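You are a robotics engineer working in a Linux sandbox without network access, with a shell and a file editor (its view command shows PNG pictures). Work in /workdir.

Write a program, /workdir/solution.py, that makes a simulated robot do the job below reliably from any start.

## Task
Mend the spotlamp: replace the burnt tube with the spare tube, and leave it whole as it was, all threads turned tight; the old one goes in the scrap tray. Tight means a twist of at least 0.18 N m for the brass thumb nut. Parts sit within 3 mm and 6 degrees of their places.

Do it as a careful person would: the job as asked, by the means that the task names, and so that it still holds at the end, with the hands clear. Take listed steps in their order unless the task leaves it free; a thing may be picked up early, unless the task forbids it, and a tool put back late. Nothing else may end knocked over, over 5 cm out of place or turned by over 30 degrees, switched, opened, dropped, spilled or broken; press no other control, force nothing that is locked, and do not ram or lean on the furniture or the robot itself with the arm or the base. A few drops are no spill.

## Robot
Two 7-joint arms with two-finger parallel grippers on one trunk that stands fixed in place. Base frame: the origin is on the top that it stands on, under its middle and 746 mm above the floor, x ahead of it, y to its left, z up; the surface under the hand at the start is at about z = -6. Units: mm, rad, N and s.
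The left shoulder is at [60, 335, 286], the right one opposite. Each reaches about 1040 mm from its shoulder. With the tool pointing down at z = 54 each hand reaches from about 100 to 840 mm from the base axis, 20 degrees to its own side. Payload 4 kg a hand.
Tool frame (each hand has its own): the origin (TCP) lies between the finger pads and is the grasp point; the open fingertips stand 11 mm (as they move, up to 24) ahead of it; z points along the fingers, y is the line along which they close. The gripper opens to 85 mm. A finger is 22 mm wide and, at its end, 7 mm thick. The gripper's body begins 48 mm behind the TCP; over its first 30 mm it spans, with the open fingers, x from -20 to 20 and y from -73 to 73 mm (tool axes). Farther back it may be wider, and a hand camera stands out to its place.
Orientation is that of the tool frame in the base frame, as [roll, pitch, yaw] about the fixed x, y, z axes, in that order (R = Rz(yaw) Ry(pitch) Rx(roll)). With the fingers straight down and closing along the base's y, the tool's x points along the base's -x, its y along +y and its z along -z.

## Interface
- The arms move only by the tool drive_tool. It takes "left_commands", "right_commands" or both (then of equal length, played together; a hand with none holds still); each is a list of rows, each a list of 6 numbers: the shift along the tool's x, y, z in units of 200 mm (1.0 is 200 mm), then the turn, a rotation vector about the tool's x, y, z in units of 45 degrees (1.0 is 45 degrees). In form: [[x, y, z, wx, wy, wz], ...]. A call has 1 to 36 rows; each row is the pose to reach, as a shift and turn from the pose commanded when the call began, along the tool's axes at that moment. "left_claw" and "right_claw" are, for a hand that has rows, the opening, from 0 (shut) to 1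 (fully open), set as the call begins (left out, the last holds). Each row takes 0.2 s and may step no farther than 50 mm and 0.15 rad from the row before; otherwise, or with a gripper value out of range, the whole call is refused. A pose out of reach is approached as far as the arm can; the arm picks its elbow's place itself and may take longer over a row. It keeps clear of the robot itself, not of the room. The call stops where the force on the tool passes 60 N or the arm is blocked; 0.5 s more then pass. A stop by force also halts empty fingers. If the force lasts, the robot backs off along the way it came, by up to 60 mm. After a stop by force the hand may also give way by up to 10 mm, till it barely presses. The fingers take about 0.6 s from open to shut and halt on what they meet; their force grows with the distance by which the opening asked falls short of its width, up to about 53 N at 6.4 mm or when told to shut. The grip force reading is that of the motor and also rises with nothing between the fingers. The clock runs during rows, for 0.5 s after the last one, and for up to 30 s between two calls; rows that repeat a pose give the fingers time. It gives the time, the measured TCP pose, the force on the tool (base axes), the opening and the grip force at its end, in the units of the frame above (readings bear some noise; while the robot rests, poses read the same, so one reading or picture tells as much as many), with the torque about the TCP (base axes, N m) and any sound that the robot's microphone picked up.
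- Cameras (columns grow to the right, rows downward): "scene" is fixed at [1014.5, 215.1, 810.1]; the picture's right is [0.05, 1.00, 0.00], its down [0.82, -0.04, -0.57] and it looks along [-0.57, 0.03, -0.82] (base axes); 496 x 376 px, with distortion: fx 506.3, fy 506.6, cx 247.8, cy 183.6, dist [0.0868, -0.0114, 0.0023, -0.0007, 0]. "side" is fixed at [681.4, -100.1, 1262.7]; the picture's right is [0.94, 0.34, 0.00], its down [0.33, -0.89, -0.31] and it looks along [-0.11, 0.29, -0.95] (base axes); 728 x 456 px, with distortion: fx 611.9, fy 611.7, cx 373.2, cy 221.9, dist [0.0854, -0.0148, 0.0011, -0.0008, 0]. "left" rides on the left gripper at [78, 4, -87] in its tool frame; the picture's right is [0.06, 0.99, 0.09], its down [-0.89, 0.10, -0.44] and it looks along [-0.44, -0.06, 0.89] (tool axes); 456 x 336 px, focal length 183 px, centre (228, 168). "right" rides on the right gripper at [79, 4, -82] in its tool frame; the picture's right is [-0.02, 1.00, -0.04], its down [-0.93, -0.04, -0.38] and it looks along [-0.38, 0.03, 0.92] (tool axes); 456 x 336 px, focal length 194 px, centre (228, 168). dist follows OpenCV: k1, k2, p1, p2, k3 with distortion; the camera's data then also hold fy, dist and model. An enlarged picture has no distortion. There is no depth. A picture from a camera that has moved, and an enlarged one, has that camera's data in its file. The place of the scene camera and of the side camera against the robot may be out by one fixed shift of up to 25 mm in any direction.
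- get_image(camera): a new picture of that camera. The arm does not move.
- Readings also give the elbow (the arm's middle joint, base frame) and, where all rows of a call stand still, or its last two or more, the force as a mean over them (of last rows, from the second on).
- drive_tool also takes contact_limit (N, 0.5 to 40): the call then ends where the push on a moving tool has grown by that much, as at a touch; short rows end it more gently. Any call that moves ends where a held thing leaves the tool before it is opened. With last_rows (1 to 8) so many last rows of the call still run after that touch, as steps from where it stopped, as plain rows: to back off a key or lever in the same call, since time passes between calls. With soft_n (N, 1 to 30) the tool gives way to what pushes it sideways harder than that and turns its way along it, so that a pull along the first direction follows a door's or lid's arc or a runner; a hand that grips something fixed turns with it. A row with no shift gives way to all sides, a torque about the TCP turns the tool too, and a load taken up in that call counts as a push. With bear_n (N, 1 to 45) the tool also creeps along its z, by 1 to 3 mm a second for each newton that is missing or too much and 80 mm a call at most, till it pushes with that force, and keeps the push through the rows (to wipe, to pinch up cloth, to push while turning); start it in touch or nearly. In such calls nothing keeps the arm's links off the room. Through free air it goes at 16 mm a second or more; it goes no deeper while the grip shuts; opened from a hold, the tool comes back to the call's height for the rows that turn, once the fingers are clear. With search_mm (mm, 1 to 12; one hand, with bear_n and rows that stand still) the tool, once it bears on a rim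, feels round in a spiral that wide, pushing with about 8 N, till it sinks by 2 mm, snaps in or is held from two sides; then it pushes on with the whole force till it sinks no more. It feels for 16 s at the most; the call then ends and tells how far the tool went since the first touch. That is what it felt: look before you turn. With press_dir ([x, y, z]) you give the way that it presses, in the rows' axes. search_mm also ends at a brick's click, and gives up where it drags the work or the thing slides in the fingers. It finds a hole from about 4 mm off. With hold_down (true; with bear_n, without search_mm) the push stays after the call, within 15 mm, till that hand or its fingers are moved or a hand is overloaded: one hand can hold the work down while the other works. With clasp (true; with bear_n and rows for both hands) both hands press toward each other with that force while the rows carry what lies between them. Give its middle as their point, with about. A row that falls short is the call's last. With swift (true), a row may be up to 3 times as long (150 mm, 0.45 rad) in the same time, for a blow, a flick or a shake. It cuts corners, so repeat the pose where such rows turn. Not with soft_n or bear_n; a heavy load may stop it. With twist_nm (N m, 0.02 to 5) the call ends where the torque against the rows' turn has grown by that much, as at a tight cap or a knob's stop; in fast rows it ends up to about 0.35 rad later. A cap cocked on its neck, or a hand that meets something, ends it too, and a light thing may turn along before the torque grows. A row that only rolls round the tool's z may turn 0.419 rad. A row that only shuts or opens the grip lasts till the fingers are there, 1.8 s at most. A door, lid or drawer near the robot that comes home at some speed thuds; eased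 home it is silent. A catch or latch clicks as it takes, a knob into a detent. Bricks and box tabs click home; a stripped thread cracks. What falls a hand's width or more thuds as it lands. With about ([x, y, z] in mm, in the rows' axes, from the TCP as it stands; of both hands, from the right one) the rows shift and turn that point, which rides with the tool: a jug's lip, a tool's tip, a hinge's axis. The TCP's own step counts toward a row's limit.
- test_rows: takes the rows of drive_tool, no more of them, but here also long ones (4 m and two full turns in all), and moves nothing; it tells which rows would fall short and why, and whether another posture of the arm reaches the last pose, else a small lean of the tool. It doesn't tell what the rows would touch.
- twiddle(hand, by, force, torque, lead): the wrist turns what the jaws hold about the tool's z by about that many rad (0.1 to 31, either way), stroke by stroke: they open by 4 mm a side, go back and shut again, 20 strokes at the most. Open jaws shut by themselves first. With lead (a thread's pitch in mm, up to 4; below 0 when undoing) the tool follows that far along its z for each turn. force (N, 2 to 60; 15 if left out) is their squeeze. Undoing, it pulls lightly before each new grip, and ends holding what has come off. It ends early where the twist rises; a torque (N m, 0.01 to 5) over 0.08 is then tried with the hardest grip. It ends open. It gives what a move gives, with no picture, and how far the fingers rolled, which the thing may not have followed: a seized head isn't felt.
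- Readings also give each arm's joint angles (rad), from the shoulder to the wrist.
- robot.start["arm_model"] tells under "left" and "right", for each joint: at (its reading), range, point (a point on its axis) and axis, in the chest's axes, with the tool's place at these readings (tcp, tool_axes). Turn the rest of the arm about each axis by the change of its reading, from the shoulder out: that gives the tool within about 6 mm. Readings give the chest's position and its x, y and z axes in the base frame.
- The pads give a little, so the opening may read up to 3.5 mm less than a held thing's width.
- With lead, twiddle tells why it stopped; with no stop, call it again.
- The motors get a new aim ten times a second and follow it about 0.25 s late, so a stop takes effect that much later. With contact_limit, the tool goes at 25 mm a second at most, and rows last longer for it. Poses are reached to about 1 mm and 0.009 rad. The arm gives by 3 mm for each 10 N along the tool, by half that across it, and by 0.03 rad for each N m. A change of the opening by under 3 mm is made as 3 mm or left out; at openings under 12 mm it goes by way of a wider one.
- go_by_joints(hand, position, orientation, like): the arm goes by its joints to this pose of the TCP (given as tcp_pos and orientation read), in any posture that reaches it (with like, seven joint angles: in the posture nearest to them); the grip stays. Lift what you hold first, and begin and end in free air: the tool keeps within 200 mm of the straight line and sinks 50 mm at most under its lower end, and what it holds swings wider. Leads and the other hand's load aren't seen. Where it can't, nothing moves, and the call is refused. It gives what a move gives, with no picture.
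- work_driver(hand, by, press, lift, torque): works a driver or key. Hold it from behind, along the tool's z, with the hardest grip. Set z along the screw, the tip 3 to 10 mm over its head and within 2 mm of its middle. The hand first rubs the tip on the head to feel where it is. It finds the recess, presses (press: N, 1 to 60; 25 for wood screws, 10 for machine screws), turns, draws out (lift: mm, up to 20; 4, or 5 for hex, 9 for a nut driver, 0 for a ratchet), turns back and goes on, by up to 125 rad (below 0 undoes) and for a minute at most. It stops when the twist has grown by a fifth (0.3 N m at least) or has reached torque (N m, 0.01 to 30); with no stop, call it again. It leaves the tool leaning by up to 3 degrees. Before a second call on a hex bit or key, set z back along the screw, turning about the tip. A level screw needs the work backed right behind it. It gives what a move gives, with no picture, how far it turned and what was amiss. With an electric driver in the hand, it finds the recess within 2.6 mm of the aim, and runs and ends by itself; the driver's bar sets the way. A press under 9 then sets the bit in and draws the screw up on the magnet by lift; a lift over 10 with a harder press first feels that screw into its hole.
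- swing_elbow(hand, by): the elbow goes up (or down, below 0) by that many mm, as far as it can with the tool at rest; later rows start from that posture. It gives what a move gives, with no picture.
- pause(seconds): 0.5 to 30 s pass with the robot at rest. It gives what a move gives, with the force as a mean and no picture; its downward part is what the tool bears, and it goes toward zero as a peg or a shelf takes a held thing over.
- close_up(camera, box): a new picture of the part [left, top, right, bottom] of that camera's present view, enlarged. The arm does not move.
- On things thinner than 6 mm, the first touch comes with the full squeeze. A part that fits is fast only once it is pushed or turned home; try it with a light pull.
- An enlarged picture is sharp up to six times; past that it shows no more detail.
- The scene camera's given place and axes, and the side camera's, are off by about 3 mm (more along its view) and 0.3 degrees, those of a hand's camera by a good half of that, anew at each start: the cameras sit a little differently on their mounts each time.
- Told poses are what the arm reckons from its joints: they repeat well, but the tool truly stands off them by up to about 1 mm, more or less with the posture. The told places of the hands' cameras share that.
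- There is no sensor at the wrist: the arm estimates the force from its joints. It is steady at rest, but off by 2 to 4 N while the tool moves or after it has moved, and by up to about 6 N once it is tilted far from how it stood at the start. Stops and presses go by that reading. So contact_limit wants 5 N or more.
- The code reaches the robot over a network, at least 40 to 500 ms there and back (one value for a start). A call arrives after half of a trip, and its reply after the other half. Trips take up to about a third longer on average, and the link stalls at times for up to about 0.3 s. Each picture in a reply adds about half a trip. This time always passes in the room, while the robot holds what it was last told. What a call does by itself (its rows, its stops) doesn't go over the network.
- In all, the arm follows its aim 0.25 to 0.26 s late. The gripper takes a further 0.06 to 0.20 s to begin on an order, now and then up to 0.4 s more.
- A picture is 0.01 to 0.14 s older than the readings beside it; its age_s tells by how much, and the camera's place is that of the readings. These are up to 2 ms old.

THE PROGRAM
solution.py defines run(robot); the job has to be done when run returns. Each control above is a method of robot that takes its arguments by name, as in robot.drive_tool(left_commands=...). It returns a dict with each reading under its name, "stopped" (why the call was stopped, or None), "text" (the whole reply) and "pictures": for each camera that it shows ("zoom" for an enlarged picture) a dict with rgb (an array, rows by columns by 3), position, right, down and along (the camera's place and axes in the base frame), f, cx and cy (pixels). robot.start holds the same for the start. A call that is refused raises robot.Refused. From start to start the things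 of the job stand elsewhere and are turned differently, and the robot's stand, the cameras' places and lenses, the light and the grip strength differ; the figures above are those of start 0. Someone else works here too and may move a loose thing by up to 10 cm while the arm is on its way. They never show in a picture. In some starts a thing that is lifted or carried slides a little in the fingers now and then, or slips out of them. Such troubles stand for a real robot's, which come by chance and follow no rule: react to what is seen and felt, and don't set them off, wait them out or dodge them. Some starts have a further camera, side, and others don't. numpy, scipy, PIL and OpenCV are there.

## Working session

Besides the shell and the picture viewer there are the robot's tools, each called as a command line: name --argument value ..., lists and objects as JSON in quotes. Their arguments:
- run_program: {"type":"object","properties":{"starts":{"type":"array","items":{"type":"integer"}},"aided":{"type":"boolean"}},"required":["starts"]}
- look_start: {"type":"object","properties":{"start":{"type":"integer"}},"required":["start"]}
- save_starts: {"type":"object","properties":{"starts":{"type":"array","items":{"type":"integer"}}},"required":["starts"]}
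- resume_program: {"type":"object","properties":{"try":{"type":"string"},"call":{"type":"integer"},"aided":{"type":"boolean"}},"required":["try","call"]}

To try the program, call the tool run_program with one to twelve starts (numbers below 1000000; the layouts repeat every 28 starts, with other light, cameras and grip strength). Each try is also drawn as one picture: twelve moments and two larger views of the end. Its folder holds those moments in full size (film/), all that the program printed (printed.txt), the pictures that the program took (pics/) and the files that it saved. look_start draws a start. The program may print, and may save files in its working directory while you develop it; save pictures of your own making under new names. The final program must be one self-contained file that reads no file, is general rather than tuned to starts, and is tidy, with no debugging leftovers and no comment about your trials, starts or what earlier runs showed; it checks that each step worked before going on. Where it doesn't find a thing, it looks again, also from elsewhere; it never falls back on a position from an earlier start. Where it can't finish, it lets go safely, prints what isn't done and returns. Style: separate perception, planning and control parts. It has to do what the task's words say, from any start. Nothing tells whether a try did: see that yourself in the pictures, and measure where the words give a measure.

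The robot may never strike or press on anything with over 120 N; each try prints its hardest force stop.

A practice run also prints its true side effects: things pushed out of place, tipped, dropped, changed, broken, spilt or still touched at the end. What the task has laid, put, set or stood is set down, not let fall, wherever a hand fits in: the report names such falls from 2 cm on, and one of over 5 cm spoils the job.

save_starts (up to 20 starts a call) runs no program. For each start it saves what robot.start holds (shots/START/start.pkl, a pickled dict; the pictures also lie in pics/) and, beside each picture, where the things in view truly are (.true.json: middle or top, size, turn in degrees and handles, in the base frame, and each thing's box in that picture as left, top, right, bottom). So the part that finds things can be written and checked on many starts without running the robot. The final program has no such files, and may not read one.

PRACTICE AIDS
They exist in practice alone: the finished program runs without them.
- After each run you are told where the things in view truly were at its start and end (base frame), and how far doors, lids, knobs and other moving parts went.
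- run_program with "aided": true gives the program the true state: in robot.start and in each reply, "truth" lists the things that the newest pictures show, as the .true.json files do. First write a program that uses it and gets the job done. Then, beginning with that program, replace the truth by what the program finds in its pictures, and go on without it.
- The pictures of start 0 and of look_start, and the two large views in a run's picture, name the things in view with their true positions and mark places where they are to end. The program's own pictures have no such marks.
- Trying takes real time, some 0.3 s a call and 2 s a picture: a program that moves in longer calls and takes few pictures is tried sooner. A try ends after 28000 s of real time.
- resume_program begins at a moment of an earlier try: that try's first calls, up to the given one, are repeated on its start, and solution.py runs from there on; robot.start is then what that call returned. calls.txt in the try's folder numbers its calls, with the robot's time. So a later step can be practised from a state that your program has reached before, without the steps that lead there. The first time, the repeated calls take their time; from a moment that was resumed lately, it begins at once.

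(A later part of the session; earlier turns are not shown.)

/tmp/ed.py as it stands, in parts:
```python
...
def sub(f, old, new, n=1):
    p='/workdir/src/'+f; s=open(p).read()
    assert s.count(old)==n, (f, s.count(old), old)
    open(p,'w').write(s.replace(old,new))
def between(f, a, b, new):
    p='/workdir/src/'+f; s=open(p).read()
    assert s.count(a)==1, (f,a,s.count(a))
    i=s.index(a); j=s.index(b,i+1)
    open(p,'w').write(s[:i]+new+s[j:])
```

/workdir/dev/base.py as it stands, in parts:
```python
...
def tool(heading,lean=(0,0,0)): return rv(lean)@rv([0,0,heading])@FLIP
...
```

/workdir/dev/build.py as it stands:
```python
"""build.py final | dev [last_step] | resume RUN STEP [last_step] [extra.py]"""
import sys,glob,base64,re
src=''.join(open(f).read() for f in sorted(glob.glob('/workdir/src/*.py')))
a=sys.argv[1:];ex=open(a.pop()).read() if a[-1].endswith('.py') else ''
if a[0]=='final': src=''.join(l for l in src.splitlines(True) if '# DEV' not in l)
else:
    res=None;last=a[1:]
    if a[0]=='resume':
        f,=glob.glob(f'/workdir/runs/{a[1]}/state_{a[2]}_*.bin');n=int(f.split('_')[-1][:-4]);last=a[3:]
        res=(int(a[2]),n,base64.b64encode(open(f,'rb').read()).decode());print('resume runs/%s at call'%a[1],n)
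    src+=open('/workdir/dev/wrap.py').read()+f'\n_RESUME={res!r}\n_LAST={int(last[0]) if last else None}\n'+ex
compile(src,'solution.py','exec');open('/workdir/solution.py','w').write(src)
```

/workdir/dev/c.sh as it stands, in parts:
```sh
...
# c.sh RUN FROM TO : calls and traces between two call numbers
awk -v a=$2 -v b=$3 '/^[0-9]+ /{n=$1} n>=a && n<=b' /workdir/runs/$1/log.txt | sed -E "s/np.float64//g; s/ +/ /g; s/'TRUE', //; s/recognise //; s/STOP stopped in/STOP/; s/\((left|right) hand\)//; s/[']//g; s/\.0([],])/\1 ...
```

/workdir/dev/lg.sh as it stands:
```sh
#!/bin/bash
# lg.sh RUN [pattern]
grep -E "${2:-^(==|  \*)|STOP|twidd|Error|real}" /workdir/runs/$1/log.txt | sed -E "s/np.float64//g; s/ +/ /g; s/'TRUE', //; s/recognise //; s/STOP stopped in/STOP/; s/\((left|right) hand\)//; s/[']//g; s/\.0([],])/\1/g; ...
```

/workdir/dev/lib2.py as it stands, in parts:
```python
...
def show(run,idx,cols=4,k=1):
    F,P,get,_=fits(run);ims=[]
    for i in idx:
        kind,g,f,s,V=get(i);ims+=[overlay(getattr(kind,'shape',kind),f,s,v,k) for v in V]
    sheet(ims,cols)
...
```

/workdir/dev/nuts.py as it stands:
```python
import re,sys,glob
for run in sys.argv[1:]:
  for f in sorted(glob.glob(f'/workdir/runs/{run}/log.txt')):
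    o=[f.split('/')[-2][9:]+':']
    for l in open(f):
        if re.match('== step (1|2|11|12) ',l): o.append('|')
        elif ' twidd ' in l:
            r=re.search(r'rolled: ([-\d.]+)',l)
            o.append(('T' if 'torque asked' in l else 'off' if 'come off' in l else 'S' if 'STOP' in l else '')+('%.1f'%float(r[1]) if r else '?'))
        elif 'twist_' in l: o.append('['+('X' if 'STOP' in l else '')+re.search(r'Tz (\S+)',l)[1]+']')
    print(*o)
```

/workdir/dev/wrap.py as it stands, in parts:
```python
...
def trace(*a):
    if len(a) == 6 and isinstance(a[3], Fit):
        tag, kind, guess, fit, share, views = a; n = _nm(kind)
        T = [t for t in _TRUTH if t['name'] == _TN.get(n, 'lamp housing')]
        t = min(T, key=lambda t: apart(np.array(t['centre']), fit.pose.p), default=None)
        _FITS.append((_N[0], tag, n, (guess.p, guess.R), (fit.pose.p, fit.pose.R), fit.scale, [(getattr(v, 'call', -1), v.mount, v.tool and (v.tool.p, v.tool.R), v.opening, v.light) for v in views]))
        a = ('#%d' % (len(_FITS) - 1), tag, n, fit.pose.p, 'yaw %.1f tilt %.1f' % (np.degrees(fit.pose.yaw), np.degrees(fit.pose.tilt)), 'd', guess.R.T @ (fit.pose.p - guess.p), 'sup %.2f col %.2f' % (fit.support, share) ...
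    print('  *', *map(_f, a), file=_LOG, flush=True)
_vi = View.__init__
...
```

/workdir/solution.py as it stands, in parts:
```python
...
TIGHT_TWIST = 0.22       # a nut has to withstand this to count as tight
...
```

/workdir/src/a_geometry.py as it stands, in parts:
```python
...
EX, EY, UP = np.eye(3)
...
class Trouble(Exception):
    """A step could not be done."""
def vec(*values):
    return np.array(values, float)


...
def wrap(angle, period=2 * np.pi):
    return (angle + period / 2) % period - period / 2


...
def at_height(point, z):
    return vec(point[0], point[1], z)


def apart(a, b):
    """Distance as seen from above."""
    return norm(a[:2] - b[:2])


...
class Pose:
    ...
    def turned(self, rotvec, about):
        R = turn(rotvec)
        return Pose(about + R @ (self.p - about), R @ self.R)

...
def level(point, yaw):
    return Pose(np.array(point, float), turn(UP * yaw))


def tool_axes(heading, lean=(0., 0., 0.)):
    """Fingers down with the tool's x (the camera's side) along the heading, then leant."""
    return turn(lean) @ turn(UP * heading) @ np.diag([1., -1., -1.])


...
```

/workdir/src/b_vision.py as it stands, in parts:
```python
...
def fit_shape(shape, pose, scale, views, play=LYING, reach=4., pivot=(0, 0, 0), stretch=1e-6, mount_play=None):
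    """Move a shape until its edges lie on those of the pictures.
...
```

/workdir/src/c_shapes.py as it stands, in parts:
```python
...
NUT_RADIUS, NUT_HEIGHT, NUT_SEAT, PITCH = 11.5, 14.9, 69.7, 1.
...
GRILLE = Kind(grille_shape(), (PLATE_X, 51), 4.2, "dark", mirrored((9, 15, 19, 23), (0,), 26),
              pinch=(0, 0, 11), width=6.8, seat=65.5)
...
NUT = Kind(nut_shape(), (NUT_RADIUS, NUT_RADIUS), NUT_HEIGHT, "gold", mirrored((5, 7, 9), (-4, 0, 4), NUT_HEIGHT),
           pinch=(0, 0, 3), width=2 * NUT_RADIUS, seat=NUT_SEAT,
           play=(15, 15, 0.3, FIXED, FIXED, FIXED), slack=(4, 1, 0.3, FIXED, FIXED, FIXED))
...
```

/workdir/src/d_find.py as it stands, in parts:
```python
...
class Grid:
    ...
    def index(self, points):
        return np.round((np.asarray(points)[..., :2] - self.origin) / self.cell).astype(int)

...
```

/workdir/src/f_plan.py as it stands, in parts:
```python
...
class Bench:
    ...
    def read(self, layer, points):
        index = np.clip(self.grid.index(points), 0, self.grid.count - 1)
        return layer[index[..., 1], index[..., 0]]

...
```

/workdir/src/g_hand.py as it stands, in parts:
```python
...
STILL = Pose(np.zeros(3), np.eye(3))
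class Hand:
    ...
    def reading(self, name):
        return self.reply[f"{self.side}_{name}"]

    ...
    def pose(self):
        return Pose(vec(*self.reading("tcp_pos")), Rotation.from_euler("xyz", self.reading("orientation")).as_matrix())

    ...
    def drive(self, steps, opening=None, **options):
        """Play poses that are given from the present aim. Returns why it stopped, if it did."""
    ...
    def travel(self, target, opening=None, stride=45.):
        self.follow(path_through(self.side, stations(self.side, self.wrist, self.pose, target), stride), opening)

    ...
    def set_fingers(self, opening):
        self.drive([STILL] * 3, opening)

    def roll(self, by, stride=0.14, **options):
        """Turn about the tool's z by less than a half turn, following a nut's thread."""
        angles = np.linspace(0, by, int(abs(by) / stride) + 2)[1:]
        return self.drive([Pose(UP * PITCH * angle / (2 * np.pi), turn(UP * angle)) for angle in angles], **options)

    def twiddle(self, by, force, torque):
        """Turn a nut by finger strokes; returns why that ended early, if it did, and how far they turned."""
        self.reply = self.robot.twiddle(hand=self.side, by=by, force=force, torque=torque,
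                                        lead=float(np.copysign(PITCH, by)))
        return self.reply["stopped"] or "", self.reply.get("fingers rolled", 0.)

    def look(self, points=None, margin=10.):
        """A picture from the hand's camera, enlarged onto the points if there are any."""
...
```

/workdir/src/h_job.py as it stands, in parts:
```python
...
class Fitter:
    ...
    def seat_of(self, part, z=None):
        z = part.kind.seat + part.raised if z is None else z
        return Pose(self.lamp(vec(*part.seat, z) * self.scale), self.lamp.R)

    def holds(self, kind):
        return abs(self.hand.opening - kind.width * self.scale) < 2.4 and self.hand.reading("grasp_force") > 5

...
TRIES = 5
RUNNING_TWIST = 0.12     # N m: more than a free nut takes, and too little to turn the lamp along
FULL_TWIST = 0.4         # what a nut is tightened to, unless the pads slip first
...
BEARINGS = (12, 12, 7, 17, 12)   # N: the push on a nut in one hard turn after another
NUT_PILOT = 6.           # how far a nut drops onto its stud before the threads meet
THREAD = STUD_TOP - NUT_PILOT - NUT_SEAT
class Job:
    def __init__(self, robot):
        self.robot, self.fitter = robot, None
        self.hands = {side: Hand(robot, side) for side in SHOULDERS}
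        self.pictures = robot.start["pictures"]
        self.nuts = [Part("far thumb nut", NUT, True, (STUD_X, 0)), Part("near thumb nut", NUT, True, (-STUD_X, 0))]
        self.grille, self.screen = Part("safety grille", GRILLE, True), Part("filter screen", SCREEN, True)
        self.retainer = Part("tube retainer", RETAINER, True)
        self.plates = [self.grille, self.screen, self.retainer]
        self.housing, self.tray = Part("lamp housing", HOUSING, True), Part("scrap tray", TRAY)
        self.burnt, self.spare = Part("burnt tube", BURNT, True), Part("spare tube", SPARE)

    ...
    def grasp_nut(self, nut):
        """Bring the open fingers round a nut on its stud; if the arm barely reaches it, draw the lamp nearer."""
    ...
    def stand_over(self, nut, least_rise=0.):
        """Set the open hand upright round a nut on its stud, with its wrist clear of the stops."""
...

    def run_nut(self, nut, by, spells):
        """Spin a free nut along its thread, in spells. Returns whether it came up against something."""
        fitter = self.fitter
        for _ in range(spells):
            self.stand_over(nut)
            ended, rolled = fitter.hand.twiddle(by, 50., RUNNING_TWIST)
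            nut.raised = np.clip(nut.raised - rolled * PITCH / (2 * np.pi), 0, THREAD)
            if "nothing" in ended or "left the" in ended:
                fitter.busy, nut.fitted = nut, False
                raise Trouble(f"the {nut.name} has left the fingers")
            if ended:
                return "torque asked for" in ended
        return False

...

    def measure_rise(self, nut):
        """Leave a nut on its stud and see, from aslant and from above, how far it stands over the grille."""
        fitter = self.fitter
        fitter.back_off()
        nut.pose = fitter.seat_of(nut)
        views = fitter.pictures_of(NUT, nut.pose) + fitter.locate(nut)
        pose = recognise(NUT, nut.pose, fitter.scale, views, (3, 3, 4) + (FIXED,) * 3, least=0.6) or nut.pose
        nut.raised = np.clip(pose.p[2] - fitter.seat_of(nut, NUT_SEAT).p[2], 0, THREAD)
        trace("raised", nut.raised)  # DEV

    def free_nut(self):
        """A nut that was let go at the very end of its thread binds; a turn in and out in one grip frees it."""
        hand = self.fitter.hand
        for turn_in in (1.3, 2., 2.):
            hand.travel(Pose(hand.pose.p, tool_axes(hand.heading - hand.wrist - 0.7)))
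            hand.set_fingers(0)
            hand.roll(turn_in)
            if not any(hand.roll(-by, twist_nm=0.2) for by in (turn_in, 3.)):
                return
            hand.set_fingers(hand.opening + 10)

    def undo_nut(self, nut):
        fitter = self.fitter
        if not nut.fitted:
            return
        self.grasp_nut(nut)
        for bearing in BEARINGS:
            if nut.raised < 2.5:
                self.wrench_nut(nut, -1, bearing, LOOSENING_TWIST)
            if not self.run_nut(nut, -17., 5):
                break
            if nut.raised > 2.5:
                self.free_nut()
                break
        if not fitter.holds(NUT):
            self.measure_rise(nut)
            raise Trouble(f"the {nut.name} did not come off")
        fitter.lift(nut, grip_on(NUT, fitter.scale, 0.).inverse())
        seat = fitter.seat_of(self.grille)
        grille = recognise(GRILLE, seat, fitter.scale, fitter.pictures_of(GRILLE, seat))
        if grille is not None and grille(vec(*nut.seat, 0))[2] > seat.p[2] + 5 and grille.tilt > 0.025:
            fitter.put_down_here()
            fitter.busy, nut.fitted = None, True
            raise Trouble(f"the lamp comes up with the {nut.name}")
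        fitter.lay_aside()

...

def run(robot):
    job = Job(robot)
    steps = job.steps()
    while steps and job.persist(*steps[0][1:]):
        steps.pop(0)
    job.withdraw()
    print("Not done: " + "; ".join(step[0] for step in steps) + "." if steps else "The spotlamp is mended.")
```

```bash
cd /workdir && cat dev/ed.py && python3 - <<'E'
exec(open('dev/ed.py').read())
f='/workdir/src/h_job.py'
s=open(f).read()
a=s.index("    def run_nut(self"); b=s.index("    def measure_rise(self")
s=s[:a]+'''    def run_nut(self, nut, by, spells=8):
        """Spin a free nut along its thread, in spells. Returns whether it came to where it turns no further."""
        fitter = self.fitter
        for _ in range(spells):
            self.stand_over(nut)
            ended, rolled = fitter.hand.twiddle(by, 50., RUNNING_TWIST)
            nut.raised = np.clip(nut.raised - rolled * PITCH / (2 * np.pi), 0, THREAD)
            if "nothing" in ended or "left the" in ended:
                fitter.busy, nut.fitted = nut, False
                raise Trouble(f"the {nut.name} has left the fingers")
            if "come off" in ended:
                break
            if ended and abs(rolled) < 0.15:
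                return True
        return False

    def watch_lamp(self, nut):
        """From the hand round a nut, see how far the lamp has turned about its stud. None if it does not show."""
        fitter = self.fitter
        seat, stud, views = fitter.seat_of(self.grille), vec(*nut.seat, 0) * fitter.scale, [fitter.hand.look()]
        fit = max((fit_shape(GRILLE.shape, seat.turned(angle * UP, seat(stud)), fitter.scale, views,
                             (4, 4, 1, 0.01, 0.01, 0.1), 5., stud) for angle in np.linspace(-0.5, 0.5, 21)),
                  key=lambda f: f.support + f.snugness)
        trace("watch", GRILLE, seat, fit, fit.snugness, views)  # DEV
        if fit.support < 0.6:
            return None
        fitter.lamp = level(at_height(fit.pose.p, fitter.table), fit.pose.yaw)
        nut.pose = fitter.seat_of(nut)
        return wrap(fit.pose.yaw - seat.yaw)

    def wrench_nut(self, nut, way, enough):
        """Give a seated nut a slow, hard turn, bearing down so that the lamp stays put. Returns the twist it took."""
        hand, most, slid = self.fitter.hand, 0., 0.
        self.stand_over(nut, 2.)
        hand.set_fingers(0)
        hand.drive([STILL] * 5, bear_n=self.bearing)
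        self.watch_lamp(nut)
        slack, height = hand.twist, hand.pose.p[2]
        for _ in range(5):
            hand.roll(way * 0.14, 0.025, bear_n=self.bearing, twist_nm=enough + 0.15)
            if hand.pose.p[2] < height - 2.5:   # the pads slide down the nut
                self.bearing = max(self.bearing - 5, 2)
                break
            most = max(most, way * (hand.twist - slack))
            slid += self.watch_lamp(nut) or 0.
            if most > enough:
                break
            if abs(slid) > 0.1:
                self.bearing = min(self.bearing + 6, 30)
                break
        hand.drive([Pose(-0.4 * hand.reading("wrist_force")[2] * UP, np.eye(3))] * 3, hand.opening + 10)
        trace("wrench", slack, most, slid, self.bearing)  # DEV
        return most

'''+s[b:]
a=s.index("    def free_nut(self"); b=s.index("        if not fitter.holds(NUT):\n            self.measure_rise")
s=s[:a]+'''    def free_nut(self, nut):
        """A nut that was let go at the very end of its thread binds; a turn in and out in one grip frees it."""
        hand = self.fitter.hand
        hand.travel(Pose(hand.pose.p, tool_axes(hand.heading - hand.wrist - 1.2)))
        hand.set_fingers(0)
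        self.watch_lamp(nut)
        for by in [0.4] * 3 + [-0.4] * 11:
            hand.roll(by)
            slid = self.watch_lamp(nut)
            if slid is None or abs(slid) > 0.12 or abs(hand.twist) > LOOSENING_TWIST:
                return hand.set_fingers(hand.opening + 10)

    def undo_nut(self, nut):
        fitter = self.fitter
        if not nut.fitted:
            return
        self.grasp_nut(nut)
        for _ in range(7):
            if fitter.holds(NUT) or not self.run_nut(nut, -17.):
                break
            if nut.raised < 2.5:
                self.wrench_nut(nut, -1, LOOSENING_TWIST)
            else:
                self.free_nut(nut)
'''+s[b:]
a=s.index("        for bearing in BEARINGS:\n            if (self.run_nut(nut, 15."); b=s.index("def run(robot)")
s=s[:a]+'''        if not self.run_nut(nut, 15.) or nut.raised > 1.8:
            raise Trouble(f"the {nut.name} does not run down its thread")
        twist = 0.
        for _ in range(4):
            twist = max(twist, self.wrench_nut(nut, 1, FULL_TWIST))
            if twist > AMPLE_TWIST:
                break
        stuck = self.run_nut(nut, 0.25, 1)
        self.measure_rise(nut)
        if twist < LEAST_TWIST or not stuck or nut.raised > 2.5:
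            raise Trouble(f"the {nut.name} did not come tight on the grille")
        print(f"The {nut.name} took a twist of {twist:.2f} N m.")


'''+s[b:]
a=s.index("RUNNING_TWIST = "); b=s.index("NUT_PILOT = 6.")
s=s[:a]+'''RUNNING_TWIST = 0.035    # N m: more than a free nut takes, and too little to turn the lamp along
FULL_TWIST = 0.36        # what a nut is tightened to, unless the pads or the lamp slip first
AMPLE_TWIST = 0.3        # from here on, no new grip is tried
LEAST_TWIST = 0.2        # what it has to take to count as tight
LOOSENING_TWIST = 0.8    # the most that is used to undo one
'''+s[b:]
s=s.replace('''        self.pictures = robot.start["pictures"]
''','''        self.pictures = robot.start["pictures"]
        self.bearing = 12   # N: the push on a nut in a hard turn; more if the lamp slips, less if the pads do
''')
open(f,'w').write(s)
E
python3 dev/build.py resume 023_start22 11
```

```text
import re
def sub(f, old, new, n=1):
    p='/workdir/src/'+f; s=open(p).read()
    assert s.count(old)==n, (f, s.count(old), old)
    open(p,'w').write(s.replace(old,new))
def between(f, a, b, new):
    p='/workdir/src/'+f; s=open(p).read()
    assert s.count(a)==1, (f,a,s.count(a))
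    i=s.index(a); j=s.index(b,i+1)
    open(p,'w').write(s[:i]+new+s[j:])
resume runs/023_start22 at call 297
```

resume_program --try "runs/023_start22" --call 297 --aided true

```text
start 22: the program ran to its end; ended at 1253 s after 102 calls; force stops 0; side effects: none; picture: runs/030_start22/film.png
truly, at the start (base frame, mm): lamp housing middle [661.0, 153.0, 34.0], turned 31.0 degrees; tube middle [677.0, 125.0, 33.0], turned 31.0 degrees; spare tube middle [812.0, 272.0, 1.0], turned -141.0 degrees; tube middle [645.0, 179.0, 33.0], turned 31.0 degrees; tube retainer middle [661.0, 153.0, 47.0], turned 31.0 degrees; filter screen middle [661.0, 153.0, 64.0], turned 31.0 degrees; safety grille middle [661.0, 153.0, 72.0], turned 31.0 degrees; brass thumb nut middle [587.0, 108.0, 72.0], turned 155.0 degrees; brass thumb nut middle [735.0, 197.0, 70.0], turned 31.0 degrees; burnt tube middle [661.0, 152.0, 33.0], turned 31.0 degrees; scrap top [748.0, 419.0, -3.0], turned -174.0 degrees; spotlamp leaflet middle [435.0, 431.0, 129.0], turned 42.0 degrees; ointment mill leaflet middle [245.0, 575.0, 129.0], turned -138.0 degrees
truly, at the end (base frame, mm): lamp housing middle [661.0, 154.0, 34.0], turned 23.0 degrees; tube middle [673.0, 125.0, 33.0], turned 23.0 degrees; spare tube middle [661.0, 154.0, 33.0], turned -157.0 degrees; tube middle [649.0, 183.0, 33.0], turned 23.0 degrees; tube retainer middle [660.0, 155.0, 47.0], turned 23.0 degrees; filter screen middle [661.0, 154.0, 64.0], turned 23.0 degrees; safety grille middle [661.0, 154.0, 72.0], turned 23.0 degrees; brass thumb nut middle [582.0, 120.0, 70.0], turned -46.0 degrees; brass thumb nut middle [741.0, 188.0, 70.0], turned 13.0 degrees; burnt tube middle [749.0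, 418.0, 4.0], turned -84.0 degrees; scrap top [749.0, 419.0, -3.0], turned -174.0 degrees; spotlamp leaflet middle [435.0, 431.0, 129.0], turned 42.0 degrees
The far thumb nut took a twist of 0.39 N m.
The near thumb nut took a twist of 0.42 N m.
The spotlamp is mended.
```

```bash
cd /workdir && W=180 dev/lg.sh 030_start22 'twidd|bear_n|watch|wrench|raised|SETB|real' | sed 's/j1 [^ ]* //; s/ force: 50 torque: 0.04//; s/the twist at the wrist rose to the torque asked for/TORQUE/'
```

```text
321 twidd l 0 {by: 15 lead: 1.0} t 843.2 [735.3 201.6 91.6] h-139.8 [-0.9 -0.6] F [-1.7 -0.3 0.4] Tz 0.1 w 34.6 g 0.1 j 2.131 e464 [fingers rolled: 1
325 twidd l 0 {by: 15 lead: 1.0} t 920.6 [735.5 202.2 89.1] h179.9 [-0.2 0.4] F [-1.6 -1.2 0.3] Tz 0.04 w 34.3 g 0.0 j 2.808 e450 [fingers rolled: 13
327 twidd l 0 {by: 15 lead: 1.0} t 949.5 [735.5 200.9 90.6] h-55.0 [-0.3 -0.1] F [-1.7 0.6 -0.9] Tz 0.1 w 34.3 g 0.1 j 0.737 e466 STOP the twist at t
329 twidd l 0 {by: 15 lead: 1.0} t 962.9 [734.5 201.1 90.4] h-61.0 [ 0.1 -0. ] F [-2 -0.6 0.1] Tz 0.02 w 35.7 g 0.0 j 0.831 e465 STOP the twist at th
332 drive l 5 {bear_n: 12} t 967.3 [734.6 201.3 92.2] h-60.9 [ 0.1 -0. ] F [-7.8 1.4 12.7] Tz 0.04 w 24.1 g 71.8 j 0.831 e466 
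 * #6 watch GRILLE [661.26 153.8 59.09] yaw 32.5 tilt 0.3 d [-0.79 0.09 -0.42] sup 0.67 col 0.34 ([661 155 72] 32 0 58.0)
334 drive l 6 {bear_n: 12 twist_: 0.51} t 969.6 [735 201.3 92.2] h-68.6 [ 0. -0.1] F [-6.4 1.7 10.2] Tz 0.07 w 24.1 g 71.7 j 0.958 e466 
 * #7 watch GRILLE [661.08 153.73 59.17] yaw 32.4 tilt 0.4 d [-0.2 0.03 -0.3 ] sup 0.74 col 0.33 ([661 155 72] 32 0 58.0)
336 drive l 6 {bear_n: 12 twist_: 0.51} t 972.1 [735.5 201.4 91.9] h-76.7 [-0. -0.3] F [-5.3 2.5 12.4] Tz 0.16 w 24.1 g 71.9 j 1.091 e466 
 * #8 watch GRILLE [661.1 153.57 59.43] yaw 32.2 tilt 0.5 d [-0.07 -0.14 -0.04] sup 0.82 col 0.37 ([661 155 72] 32 0 58.0)
338 drive l 6 {bear_n: 12 twist_: 0.51} t 974.7 [736.5 201.2 92.1] h-84.6 [-0.1 -0.2] F [-3.8 1 13.4] Tz 0.24 w 24.1 g 71.7 j 1.223 e463 
 * #9 watch GRILLE [661.27 154.75 58.93] yaw 31.4 tilt 0.4 d [ 0.78 0.91 -0.54] sup 0.85 col 0.34 ([662 156 72] 31 0 58.0)
340 drive l 6 {bear_n: 12 twist_: 0.51} t 977.5 [736.9 201.2 92] h-92.3 [-0.1 -0.3] F [-3.3 1 11.9] Tz 0.35 w 24.1 g 71.2 j 1.349 e463 
 * #10 watch GRILLE [661.82 155.28 59.29] yaw 30.8 tilt 0.3 d [ 0.74 0.16 -0.18] sup 0.84 col 0.38 ([662 156 72] 31 0 58.0)
342 drive l 6 {bear_n: 12 twist_: 0.51} t 980.3 [737.4 201.1 91.7] h-100.2 [-0.2 -0.6] F [-1.3 0.8 10.7] Tz 0.43 w 24.1 g 71.8 j 1.478 e464 
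 * #11 watch GRILLE [661.79 155.75 59.5 ] yaw 30.6 tilt 0.3 d [0.22 0.42 0.03] sup 0.84 col 0.47 ([662 157 72] 30 0 58.0)
 * wrench 0.040 0.390 -0.035 12
347 twidd l 0 {by: 0.25 lead: 1.0} t 995.8 [735.6 199.9 89.5] h-100.7 [-0.1 0.4] F [-1.3 -0.5 -0.6] Tz -0.01 w 35.3 g 0.1 j 1.489 e458 STOP the twist
 * raised 0.462
370 twidd l 0 {by: 15 lead: 1.0} t 1099.9 [581.2 120.1 93.1] h-169.7 [-0.1 0.3] F [-2 0.5 0.5] Tz 0.1 w 34.6 g 0.1 j 2.168 e545 [fingers rolled: 14.9
374 twidd l 0 {by: 15 lead: 1.0} t 1174.3 [579.9 119.5 91.4] h150.4 [ 0.9 -0.4] F [-2.4 0.2 0.6] Tz -0.02 w 34.6 g 0.0 j 2.759 e531 [fingers rolled: 
376 twidd l 0 {by: 15 lead: 1.0} t 1203.6 [580.2 120.1 90.9] h-98.0 [-0.3 0.4] F [-0.4 -0.1 -0.1] Tz 0.05 w 34.6 g 0.1 j 1.105 e568 STOP the twist at
378 twidd l 0 {by: 15 lead: 1.0} t 1216.8 [581 119.9 90.8] h-108.4 [ 0.1 -0.1] F [-1 0 0.5] Tz 0.04 w 35.7 g 0.1 j 1.248 e566 STOP the twist at the w
381 drive l 5 {bear_n: 12} t 1221.1 [581 119.6 91.7] h-108.3 [ 0.2 -0.1] F [-6.3 2.4 13.5] Tz 0.0 w 24.1 g 71.8 j 1.246 e566 
 * #19 watch GRILLE [657.53 160.02 60.41] yaw 27.6 tilt 0.7 d [-0.08 0. 0.94] sup 0.85 col 0.52 ([657 160 72] 27 0 58.0)
383 drive l 6 {bear_n: 12 twist_: 0.51} t 1224.2 [581 119.6 91.5] h-116.0 [ 0.1 -0. ] F [-6.9 1.8 12.8] Tz 0.26 w 24.1 g 72.0 j 1.36 e564 
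 * #20 watch GRILLE [657.08 158.35 61.49] yaw 27.5 tilt 0.1 d [-1.18 -1.28 2.02] sup 0.77 col 0.51 ([657 159 72] 27 0 58.0)
385 drive l 6 {bear_n: 12 twist_: 0.51} t 1226.4 [581 119.6 91.4] h-123.8 [ 0.3 -0.1] F [-6.8 1.5 10.9] Tz 0.21 w 24.1 g 72.1 j 1.473 e562 
 * #21 watch GRILLE [656.99 158.67 61.43] yaw 27.5 tilt 0.1 d [0.07 0.33 1.96] sup 0.84 col 0.52 ([657 159 72] 27 0 58.0)
387 drive l 6 {bear_n: 12 twist_: 0.51} t 1228.6 [582.4 119.5 91.4] h-131.6 [ 0.1 -0.1] F [-6.4 1.2 12.2] Tz 0.42 w 24.1 g 72.3 j 1.593 e559 
 * #22 watch GRILLE [659.46 156.83 61.37] yaw 26.0 tilt 0.3 d [ 1.34 -2.78 1.9 ] sup 0.84 col 0.48 ([660 157 72] 25 0 58.0)
 * wrench 0.000 0.420 -0.028 12
391 twidd l 0 {by: 0.25 lead: 1.0} t 1243.4 [581.6 118.7 90.2] h-132.4 [-0.3 0.4] F [-0.9 -0.7 -0.9] Tz 0.03 w 35.7 g 0.0 j 1.611 e557 STOP the twist
 * raised 0.000
real 843 s cpu 7
```

```bash
cd /workdir
python3 dev/build.py resume 023_start3 11; ls runs/023_start22/state_1_*
```

```text
resume runs/023_start3 at call 289
runs/023_start22/state_1_58.bin
```

resume_program --try "runs/023_start3" --call 289 --aided true

```text
start 3: the program ran to its end; ended at 1670 s after 133 calls; force stops 0; side effects: none; picture: runs/031_start3/film.png
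truly, at the start (base frame, mm): lamp housing middle [542.0, 249.0, 39.0], turned 39.0 degrees; tube middle [561.0, 224.0, 38.0], turned 39.0 degrees; spare tube middle [807.0, 370.0, 19.0], turned 72.0 degrees; tube middle [522.0, 274.0, 38.0], turned 39.0 degrees; tube retainer middle [542.0, 249.0, 53.0], turned 39.0 degrees; filter screen middle [542.0, 249.0, 70.0], turned 39.0 degrees; safety grille middle [542.0, 249.0, 78.0], turned 39.0 degrees; brass thumb nut middle [474.0, 195.0, 76.0], turned 39.0 degrees; brass thumb nut middle [609.0, 303.0, 76.0], turned -154.0 degrees; burnt tube middle [542.0, 249.0, 38.0], turned 39.0 degrees; scrap top [678.0, 439.0, 3.0], turned 53.0 degrees; spotlamp leaflet middle [414.0, 532.0, 137.0], turned 42.0 degrees; scrap tray middle [678.0, 439.0, 13.0], turned 53.0 degrees; tube rest middle [808.0, 369.0, 9.0], turned 72.0 degrees
truly, at the end (base frame, mm): lamp housing middle [537.0, 257.0, 39.0], turned 14.0 degrees; tube middle [545.0, 226.0, 38.0], turned 14.0 degrees; spare tube middle [537.0, 257.0, 38.0], turned -166.0 degrees; tube middle [531.0, 288.0, 38.0], turned 14.0 degrees; tube retainer middle [537.0, 257.0, 53.0], turned 14.0 degrees; filter screen middle [537.0, 257.0, 70.0], turned 14.0 degrees; safety grille middle [537.0, 257.0, 78.0], turned 14.0 degrees; brass thumb nut middle [453.0, 237.0, 76.0], turned -90.0 degrees; brass thumb nut middle [621.0, 278.0, 76.0], turned -130.0 degrees; burnt tube middle [679.0, 438.0, 10.0], turned -37.0 degrees; scrap top [679.0, 438.0, 3.0], turned 53.0 degrees; spotlamp leaflet middle [414.0, 532.0, 137.0], turned 42.0 degrees
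The far thumb nut took a twist of 0.31 N m.
The near thumb nut took a twist of 0.46 N m.
The spotlamp is mended.
```

```bash
cd /workdir && W=150 dev/lg.sh 031_start3 'twidd|bear_n|wrench|raised|SETB|real' | sed 's/j1 [^ ]* //; s/ force: 50 torque: 0.04//; s/the twist at the wrist rose to the torque asked for/TORQUE/'; grep watch runs/031_start3/log.txt | sed -E 's/.*yaw ([-0-9.]+).*sup ([0-9.]+).*/\1:\2/' | tr '\n' ' '; python3 dev/nuts.py '031_*'
```

```text
316 twidd l 0 {by: 15 lead: 1.0} t 1051.8 [609.7 301.9 100.6] h159.9 [-0.5 0.1] F [1 -1.3 0.2] Tz -0.01 w 34.6 g 0.0 j 2.953 j1
318 twidd l 0 {by: 15 lead: 1.0} t 1132.4 [607.6 300.2 98.6] h-77.6 [0.4 0.6] F [1.7 -0.5 -0.6] Tz -0.07 w 35.3 g 0.0 j 1.101 j
323 twidd l 0 {by: 15 lead: 1.0} t 1197.0 [606.4 301 95.7] h162.8 [ 0.4 -0.5] F [0.1 -0.7 0.2] Tz -0.11 w 35.3 g 0.1 j 2.868 j1
326 twidd l 0 {by: 15 lead: 1.0} t 1261.7 [606.7 301.2 94.7] h-86.5 [ 0.4 -0. ] F [-0.1 -0.7 -0.4] Tz 0.03 w 34.3 g 0.0 j 1.225
328 twidd l 0 {by: 15 lead: 1.0} t 1275.0 [606.7 301.2 94.7] h-86.8 [-0.3 0. ] F [0.8 -0.7 0.6] Tz 0.09 w 35.7 g 0.0 j 1.239 j1
333 drive l 5 {bear_n: 12} t 1281.6 [607 301.1 96.5] h-86.9 [ 0.3 -0. ] F [-4.6 -1.3 11] Tz 0.2 w 24.1 g 57.6 j 1.232 e580 
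335 drive l 6 {bear_n: 12 twist_: 0.51} t 1284.1 [607.5 300.8 96.7] h-94.5 [0.2 0. ] F [-1.3 -0.5 14] Tz 0.2 w 24.1 g 57.5 j 1.344 e578 
337 drive l 6 {bear_n: 12 twist_: 0.51} t 1286.6 [608.4 301.3 96.6] h-102.4 [ 0.3 -0.2] F [-1.9 -0.7 10.5] Tz 0.07 w 24.1 g 58.1 j 1.459 e576 
339 drive l 6 {bear_n: 12 twist_: 0.51} t 1289.1 [608.9 301.4 96.5] h-110.3 [ 0.3 -0.2] F [1.1 -0.3 11.9] Tz 0.3 w 24.1 g 57.3 j 1.574 e574 
341 drive l 6 {bear_n: 12 twist_: 0.51} t 1291.9 [608.8 301.6 96.2] h-114.9 [ 0.2 -0.4] F [-1.1 -1.3 1.2] Tz -0.16 w 24.1 g 57.8 j 1.642 e573 
343 drive l 6 {bear_n: 12 twist_: 0.51} t 1294.8 [611.7 301 96.1] h-122.1 [ 0.3 -0.8] F [1.7 -3.3 8] Tz 0.38 w 24.1 g 57.2 j 1.745 e570 
 * wrench 0.200 0.180 -0.084 12
349 drive l 5 {bear_n: 12} t 1302.3 [612.3 301.1 97.3] h-123.0 [ 0.2 -0.2] F [-2.3 -0.2 15.2] Tz 0.13 w 24.1 g 57.8 j 1.768 e568 
351 drive l 6 {bear_n: 12 twist_: 0.51} t 1306.0 [614.2 301.2 97.3] h-130.0 [-0. -0.3] F [1.4 -0.6 13.6] Tz 0.44 w 24.1 g 58.2 j 1.873 e565 
353 drive l 6 {bear_n: 12 twist_: 0.51} t 1308.5 [613.8 300.4 97] h-138.2 [ 0. -0.4] F [-2.4 -0.3 14.1] Tz 0.22 w 24.1 g 57.5 j 1.993 e563 
 * wrench 0.130 0.310 -0.174 18
357 twidd l 0 {by: 0.25 lead: 1.0} t 1323.7 [614.1 300.6 94.8] h-138.8 [-0.1 0.1] F [-0.6 -0.4 -0.9] Tz 0.15 w 35.7 g 0.0 j 2.0
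 * raised 1.201
380 twidd l 0 {by: 15 lead: 1.0} t 1424.7 [451.1 242.8 99.2] h-139.4 [-0.2 0.9] F [-0.2 -0.8 0.6] Tz 0.07 w 35.7 g 0.0 j 1.686 
382 twidd l 0 {by: 15 lead: 1.0} t 1492.9 [453.5 239.3 96.1] h130.7 [0.3 0.2] F [0.1 -0.4 -0.1] Tz 0.07 w 35.7 g 0.0 j 2.937 j1
384 twidd l 0 {by: 15 lead: 1.0} t 1567.9 [453.3 240.9 95] h132.7 [-0.3 0.2] F [0.2 -0.8 -1] Tz 0.05 w 35.7 g 0.1 j 2.913 j1 -0
390 twidd l 0 {by: 15 lead: 1.0} t 1605.3 [453.4 239.4 94.7] h-136.1 [0.6 0.3] F [0.3 -1 -0.5] Tz 0.19 w 35.7 g 0.1 j 1.609 j1 
393 twidd l 0 {by: 15 lead: 1.0} t 1620.1 [452.5 238.9 94.4] h-147.1 [0.3 0.3] F [-0.2 -0.2 0.5] Tz 0.14 w 35.7 g 0.1 j 1.765 j
397 drive l 5 {bear_n: 18} t 1625.7 [452.8 238.7 97] h-147.1 [ 0. -0.4] F [-5.1 -0.9 16.7] Tz 0.05 w 24.1 g 57.8 j 1.763 e625 
399 drive l 6 {bear_n: 18 twist_: 0.51} t 1628.5 [452.8 238.6 96.8] h-154.9 [-0. -0.5] F [-4.2 1.2 19.1] Tz 0.28 w 24.1 g 57.6 j 1.869 e622 
401 drive l 6 {bear_n: 18 twist_: 0.51} t 1630.8 [453.1 238.6 96.4] h-162.6 [ 0.1 -0.3] F [-6.5 1.1 17.8] Tz 0.28 w 24.1 g 57.9 j 1.977 e618 
403 drive l 6 {bear_n: 18 twist_: 0.51} t 1634.0 [453.2 238.6 96] h-170.6 [ 0.2 -0.5] F [-3.5 -1.5 14.6] Tz 0.11 w 24.1 g 57.2 j 2.086 e614 
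405 drive l 6 {bear_n: 18 twist_: 0.51} t 1637.2 [454.1 238.4 95.7] h-176.7 [ 0.1 -0.5] F [1.1 -3.1 -0.6] Tz -0.06 w 24.1 g 57.5 j 2.171 e611 
407 drive l 6 {bear_n: 18 twist_: 0.51} t 1639.9 [455.7 238.9 95.6] h176.0 [ 0.2 -0.7] F [-1.1 0 15.2] Tz 0.51 w 24.1 g 57.9 j 2.274 e607 
 * wrench 0.050 0.460 -0.063 18
414 twidd l 0 {by: 0.25 lead: 1.0} t 1658.0 [454.1 238.1 95.5] h178.4 [-0.1 0.2] F [1.6 -1.7 0.1] Tz 0.07 w 35.7 g 0.0 j 2.255 
 * raised 0.864
real 937 s cpu 8
38.0:0.80 38.1:0.85 37.3:0.82 36.7:0.82 36.0:0.81 33.2:0.84 32.9:0.83 29.5:0.83 22.9:0.85 20.7:0.68 20.4:0.65 20.5:0.59 20.4:0.67 19.9:0.71 17.1:0.77 3: | 12.9 12.2 11.5 T8.8 T0.0 [0.2] [0.07] [0.3] [X-0.16] [0.38] [0.44] [0.22] T0.0 | 15.0 14.1 13.3 T2.7 T0.1 [0.28] [0.28] [0.11] [X-0.06] [0.51] T0.0
```

```bash
cd /workdir && grep -l crack runs/*/log.txt; python3 - <<'E'
exec(open('dev/ed.py').read())
between('h_job.py',"    def wrench_nut(self","    def measure_rise(self",'''    def wrench_nut(self, nut, way):
        """Give a seated nut a slow, hard turn, bearing down so that the lamp stays put. Returns the twist it took."""
        hand, twists, turned, slid = self.fitter.hand, [0.], 0., 0.
        self.stand_over(nut, 2.)
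        slack = hand.twist
        hand.set_fingers(0)
        hand.drive([STILL] * 5, bear_n=self.bearing)
        self.watch_lamp(nut)
        height = hand.pose.p[2]
        while turned < (LEAST_TURN if np.mean(twists[-2:]) > FULL_TWIST else MOST_TURN):
            hand.roll(way * TURN_STEP, 0.025, bear_n=self.bearing)
            slip = abs(self.watch_lamp(nut) or 0.)
            turned, slid = turned + TURN_STEP - slip, slid + slip
            twists.append(way * (hand.twist - slack))
            if hand.pose.p[2] < height - 2.5:   # the pads slide down the nut
                self.bearing = max(self.bearing - 6, 3)
                break
            if slip > 0.4 * TURN_STEP:
                self.bearing = min(self.bearing + 5, 26)
                hand.drive([STILL] * 5, bear_n=self.bearing)
            if slid > 0.18 or twists[-1] > MOST_TWIST:
                break
        hand.drive([Pose(-0.3 * self.bearing * UP, np.eye(3))] * 3, hand.opening + 10)
        trace("wrench", slack, np.array(twists), turned, slid, self.bearing)  # DEV
        return max(np.convolve(twists, (0.5, 0.5)))

''')
sub('h_job.py',"self.wrench_nut(nut, -1, LOOSENING_TWIST)","self.wrench_nut(nut, -1)")
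sub('h_job.py',"abs(hand.twist) > LOOSENING_TWIST","abs(hand.twist) > MOST_TWIST")
between('h_job.py',"        if not self.run_nut(nut, 15.) or nut.raised > 1.8:","def run(robot)",'''        twist = 0.
        for _ in range(4):
            if not self.run_nut(nut, 15.) or nut.raised > 1.8:
                raise Trouble(f"the {nut.name} does not run down to the grille")
            if twist > TIGHT_TWIST:
                break
            twist = self.wrench_nut(nut, 1)
        self.measure_rise(nut)
        if twist <= TIGHT_TWIST or nut.raised > 2.5:
            raise Trouble(f"the {nut.name} did not come tight on the grille")
        print(f"The {nut.name} took a twist of about {twist:.1f} N m.")


''')
between('h_job.py',"FULL_TWIST = 0.36","NUT_PILOT = 6.",'''TIGHT_TWIST = 0.2        # what a nut has to take to count as tight
FULL_TWIST = 0.33        # what it is tightened to, unless the pads or the lamp slip first
MOST_TWIST = 0.7
TURN_STEP = 0.12         # rad: a hard turn goes by such steps, with a look at the lamp after each
LEAST_TURN = 0.42        # how far it goes at the least, since the twist reads only roughly
MOST_TURN = 0.75
''')
sub('h_job.py',"self.bearing = 12 ","self.bearing = 14 ")
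p='/workdir/dev/wrap.py'; s=open(p).read()
s=s.replace("    print('  *', *map(_f, a)","""        if tag == 'watch':
            H = [t for t in _TRUTH if t['name'] in ('lamp housing', 'safety grille')]; Q = sorted((t for t in _TRUTH if t['name'] == 'brass thumb nut'), key=lambda t: apart(np.array(t['centre']), views[0].tool.p))
            if H and Q: a += ('REL %.0f' % ((Q[0]['yaw'] - H[0]['yaw'] + 180) % 360 - 180),)
    print('  *', *map(_f, a)""")
open(p,'w').write(s)
E
cat > dev/wr.sh <<'E'
#!/bin/bash
# wr.sh GLOB : wrench summaries with true nut angles
for d in /workdir/runs/$1; do echo "-- ${d##*/}"; grep -E "watch|wrench|raised|SETB" $d/log.txt | sed -E 's/.*watch.*sup 0?(\.[0-9]+).*REL (-?[0-9]+).*/\2(\1)@/; s/.*watch.*sup 0?(\.[0-9]+).*/(\1)@/; s/ +/ /g; s/ \* //; s/0\./\./g' | tr '\n' '|' | sed 's/@|/ /g; s/|raised/ raised/g; s/|/\n/g'; done
E
chmod +x dev/wr.sh; python3 dev/build.py resume 023_start3 11
```

```text
resume runs/023_start3 at call 289
```

resume_program --try "runs/023_start3" --call 289 --aided true

```text
start 3: the program ran to its end; ended at 1651 s after 119 calls; force stops 0; side effects: none; picture: runs/032_start3/film.png
truly, at the start (base frame, mm): lamp housing middle [542.0, 249.0, 39.0], turned 39.0 degrees; tube middle [561.0, 224.0, 38.0], turned 39.0 degrees; spare tube middle [807.0, 370.0, 19.0], turned 72.0 degrees; tube middle [522.0, 274.0, 38.0], turned 39.0 degrees; tube retainer middle [542.0, 249.0, 53.0], turned 39.0 degrees; filter screen middle [542.0, 249.0, 70.0], turned 39.0 degrees; safety grille middle [542.0, 249.0, 78.0], turned 39.0 degrees; brass thumb nut middle [474.0, 195.0, 76.0], turned 39.0 degrees; brass thumb nut middle [609.0, 303.0, 76.0], turned -154.0 degrees; burnt tube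 middle [542.0, 249.0, 38.0], turned 39.0 degrees; scrap top [678.0, 439.0, 3.0], turned 53.0 degrees; spotlamp leaflet middle [414.0, 532.0, 137.0], turned 42.0 degrees; scrap tray middle [678.0, 439.0, 13.0], turned 53.0 degrees; tube rest middle [808.0, 369.0, 9.0], turned 72.0 degrees
truly, at the end (base frame, mm): lamp housing middle [552.0, 237.0, 39.0], turned 20.0 degrees; tube middle [563.0, 208.0, 38.0], turned 20.0 degrees; spare tube middle [552.0, 237.0, 38.0], turned -160.0 degrees; tube middle [541.0, 266.0, 38.0], turned 20.0 degrees; tube retainer middle [552.0, 237.0, 53.0], turned 20.0 degrees; filter screen middle [551.0, 237.0, 70.0], turned 20.0 degrees; safety grille middle [552.0, 237.0, 78.0], turned 20.0 degrees; brass thumb nut middle [471.0, 208.0, 76.0], turned -135.0 degrees; brass thumb nut middle [633.0, 266.0, 76.0], turned -126.0 degrees; burnt tube middle [679.0, 438.0, 10.0], turned -37.0 degrees; scrap top [679.0, 438.0, 3.0], turned 53.0 degrees; spotlamp leaflet middle [414.0, 532.0, 137.0], turned 42.0 degrees
The far thumb nut took a twist of about 0.6 N m.
The near thumb nut took a twist of about 0.3 N m.
The spotlamp is mended.
```

```bash
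cd /workdir && dev/wr.sh '032_*'; python3 dev/nuts.py '032_*'
```

```text
-- 032_start3
-118(.90) -125(.87) -132(.90) -138(.86) -143(.80) -147(.82) wrench -.040 [. . .32 .08 .48 .69] .507 .093 19 raised 1.324
-120(.68) -127(.72) -133(.75) -140(.76) -144(.82) -149(.85) -151(.87) -155(.90) wrench .150 [. .14 .28 .19 .32 .02 .33 .33] .649 .191 26 raised .723
3: | 15.0 13.6 10.1 T6.3 T0.3 T0.0 T0.0 | 15.0 13.6 13.3 T3.8 T0.0 T0.0
```

```bash
cd /workdir && python3 - <<'E'
exec(open('dev/ed.py').read())
sub('h_job.py',"MOST_TURN = 0.75","MOST_TURN = 0.53")
sub('h_job.py',"slid > 0.18","slid > 0.15")
E
python3 dev/build.py dev
```

```text
(no output)
```

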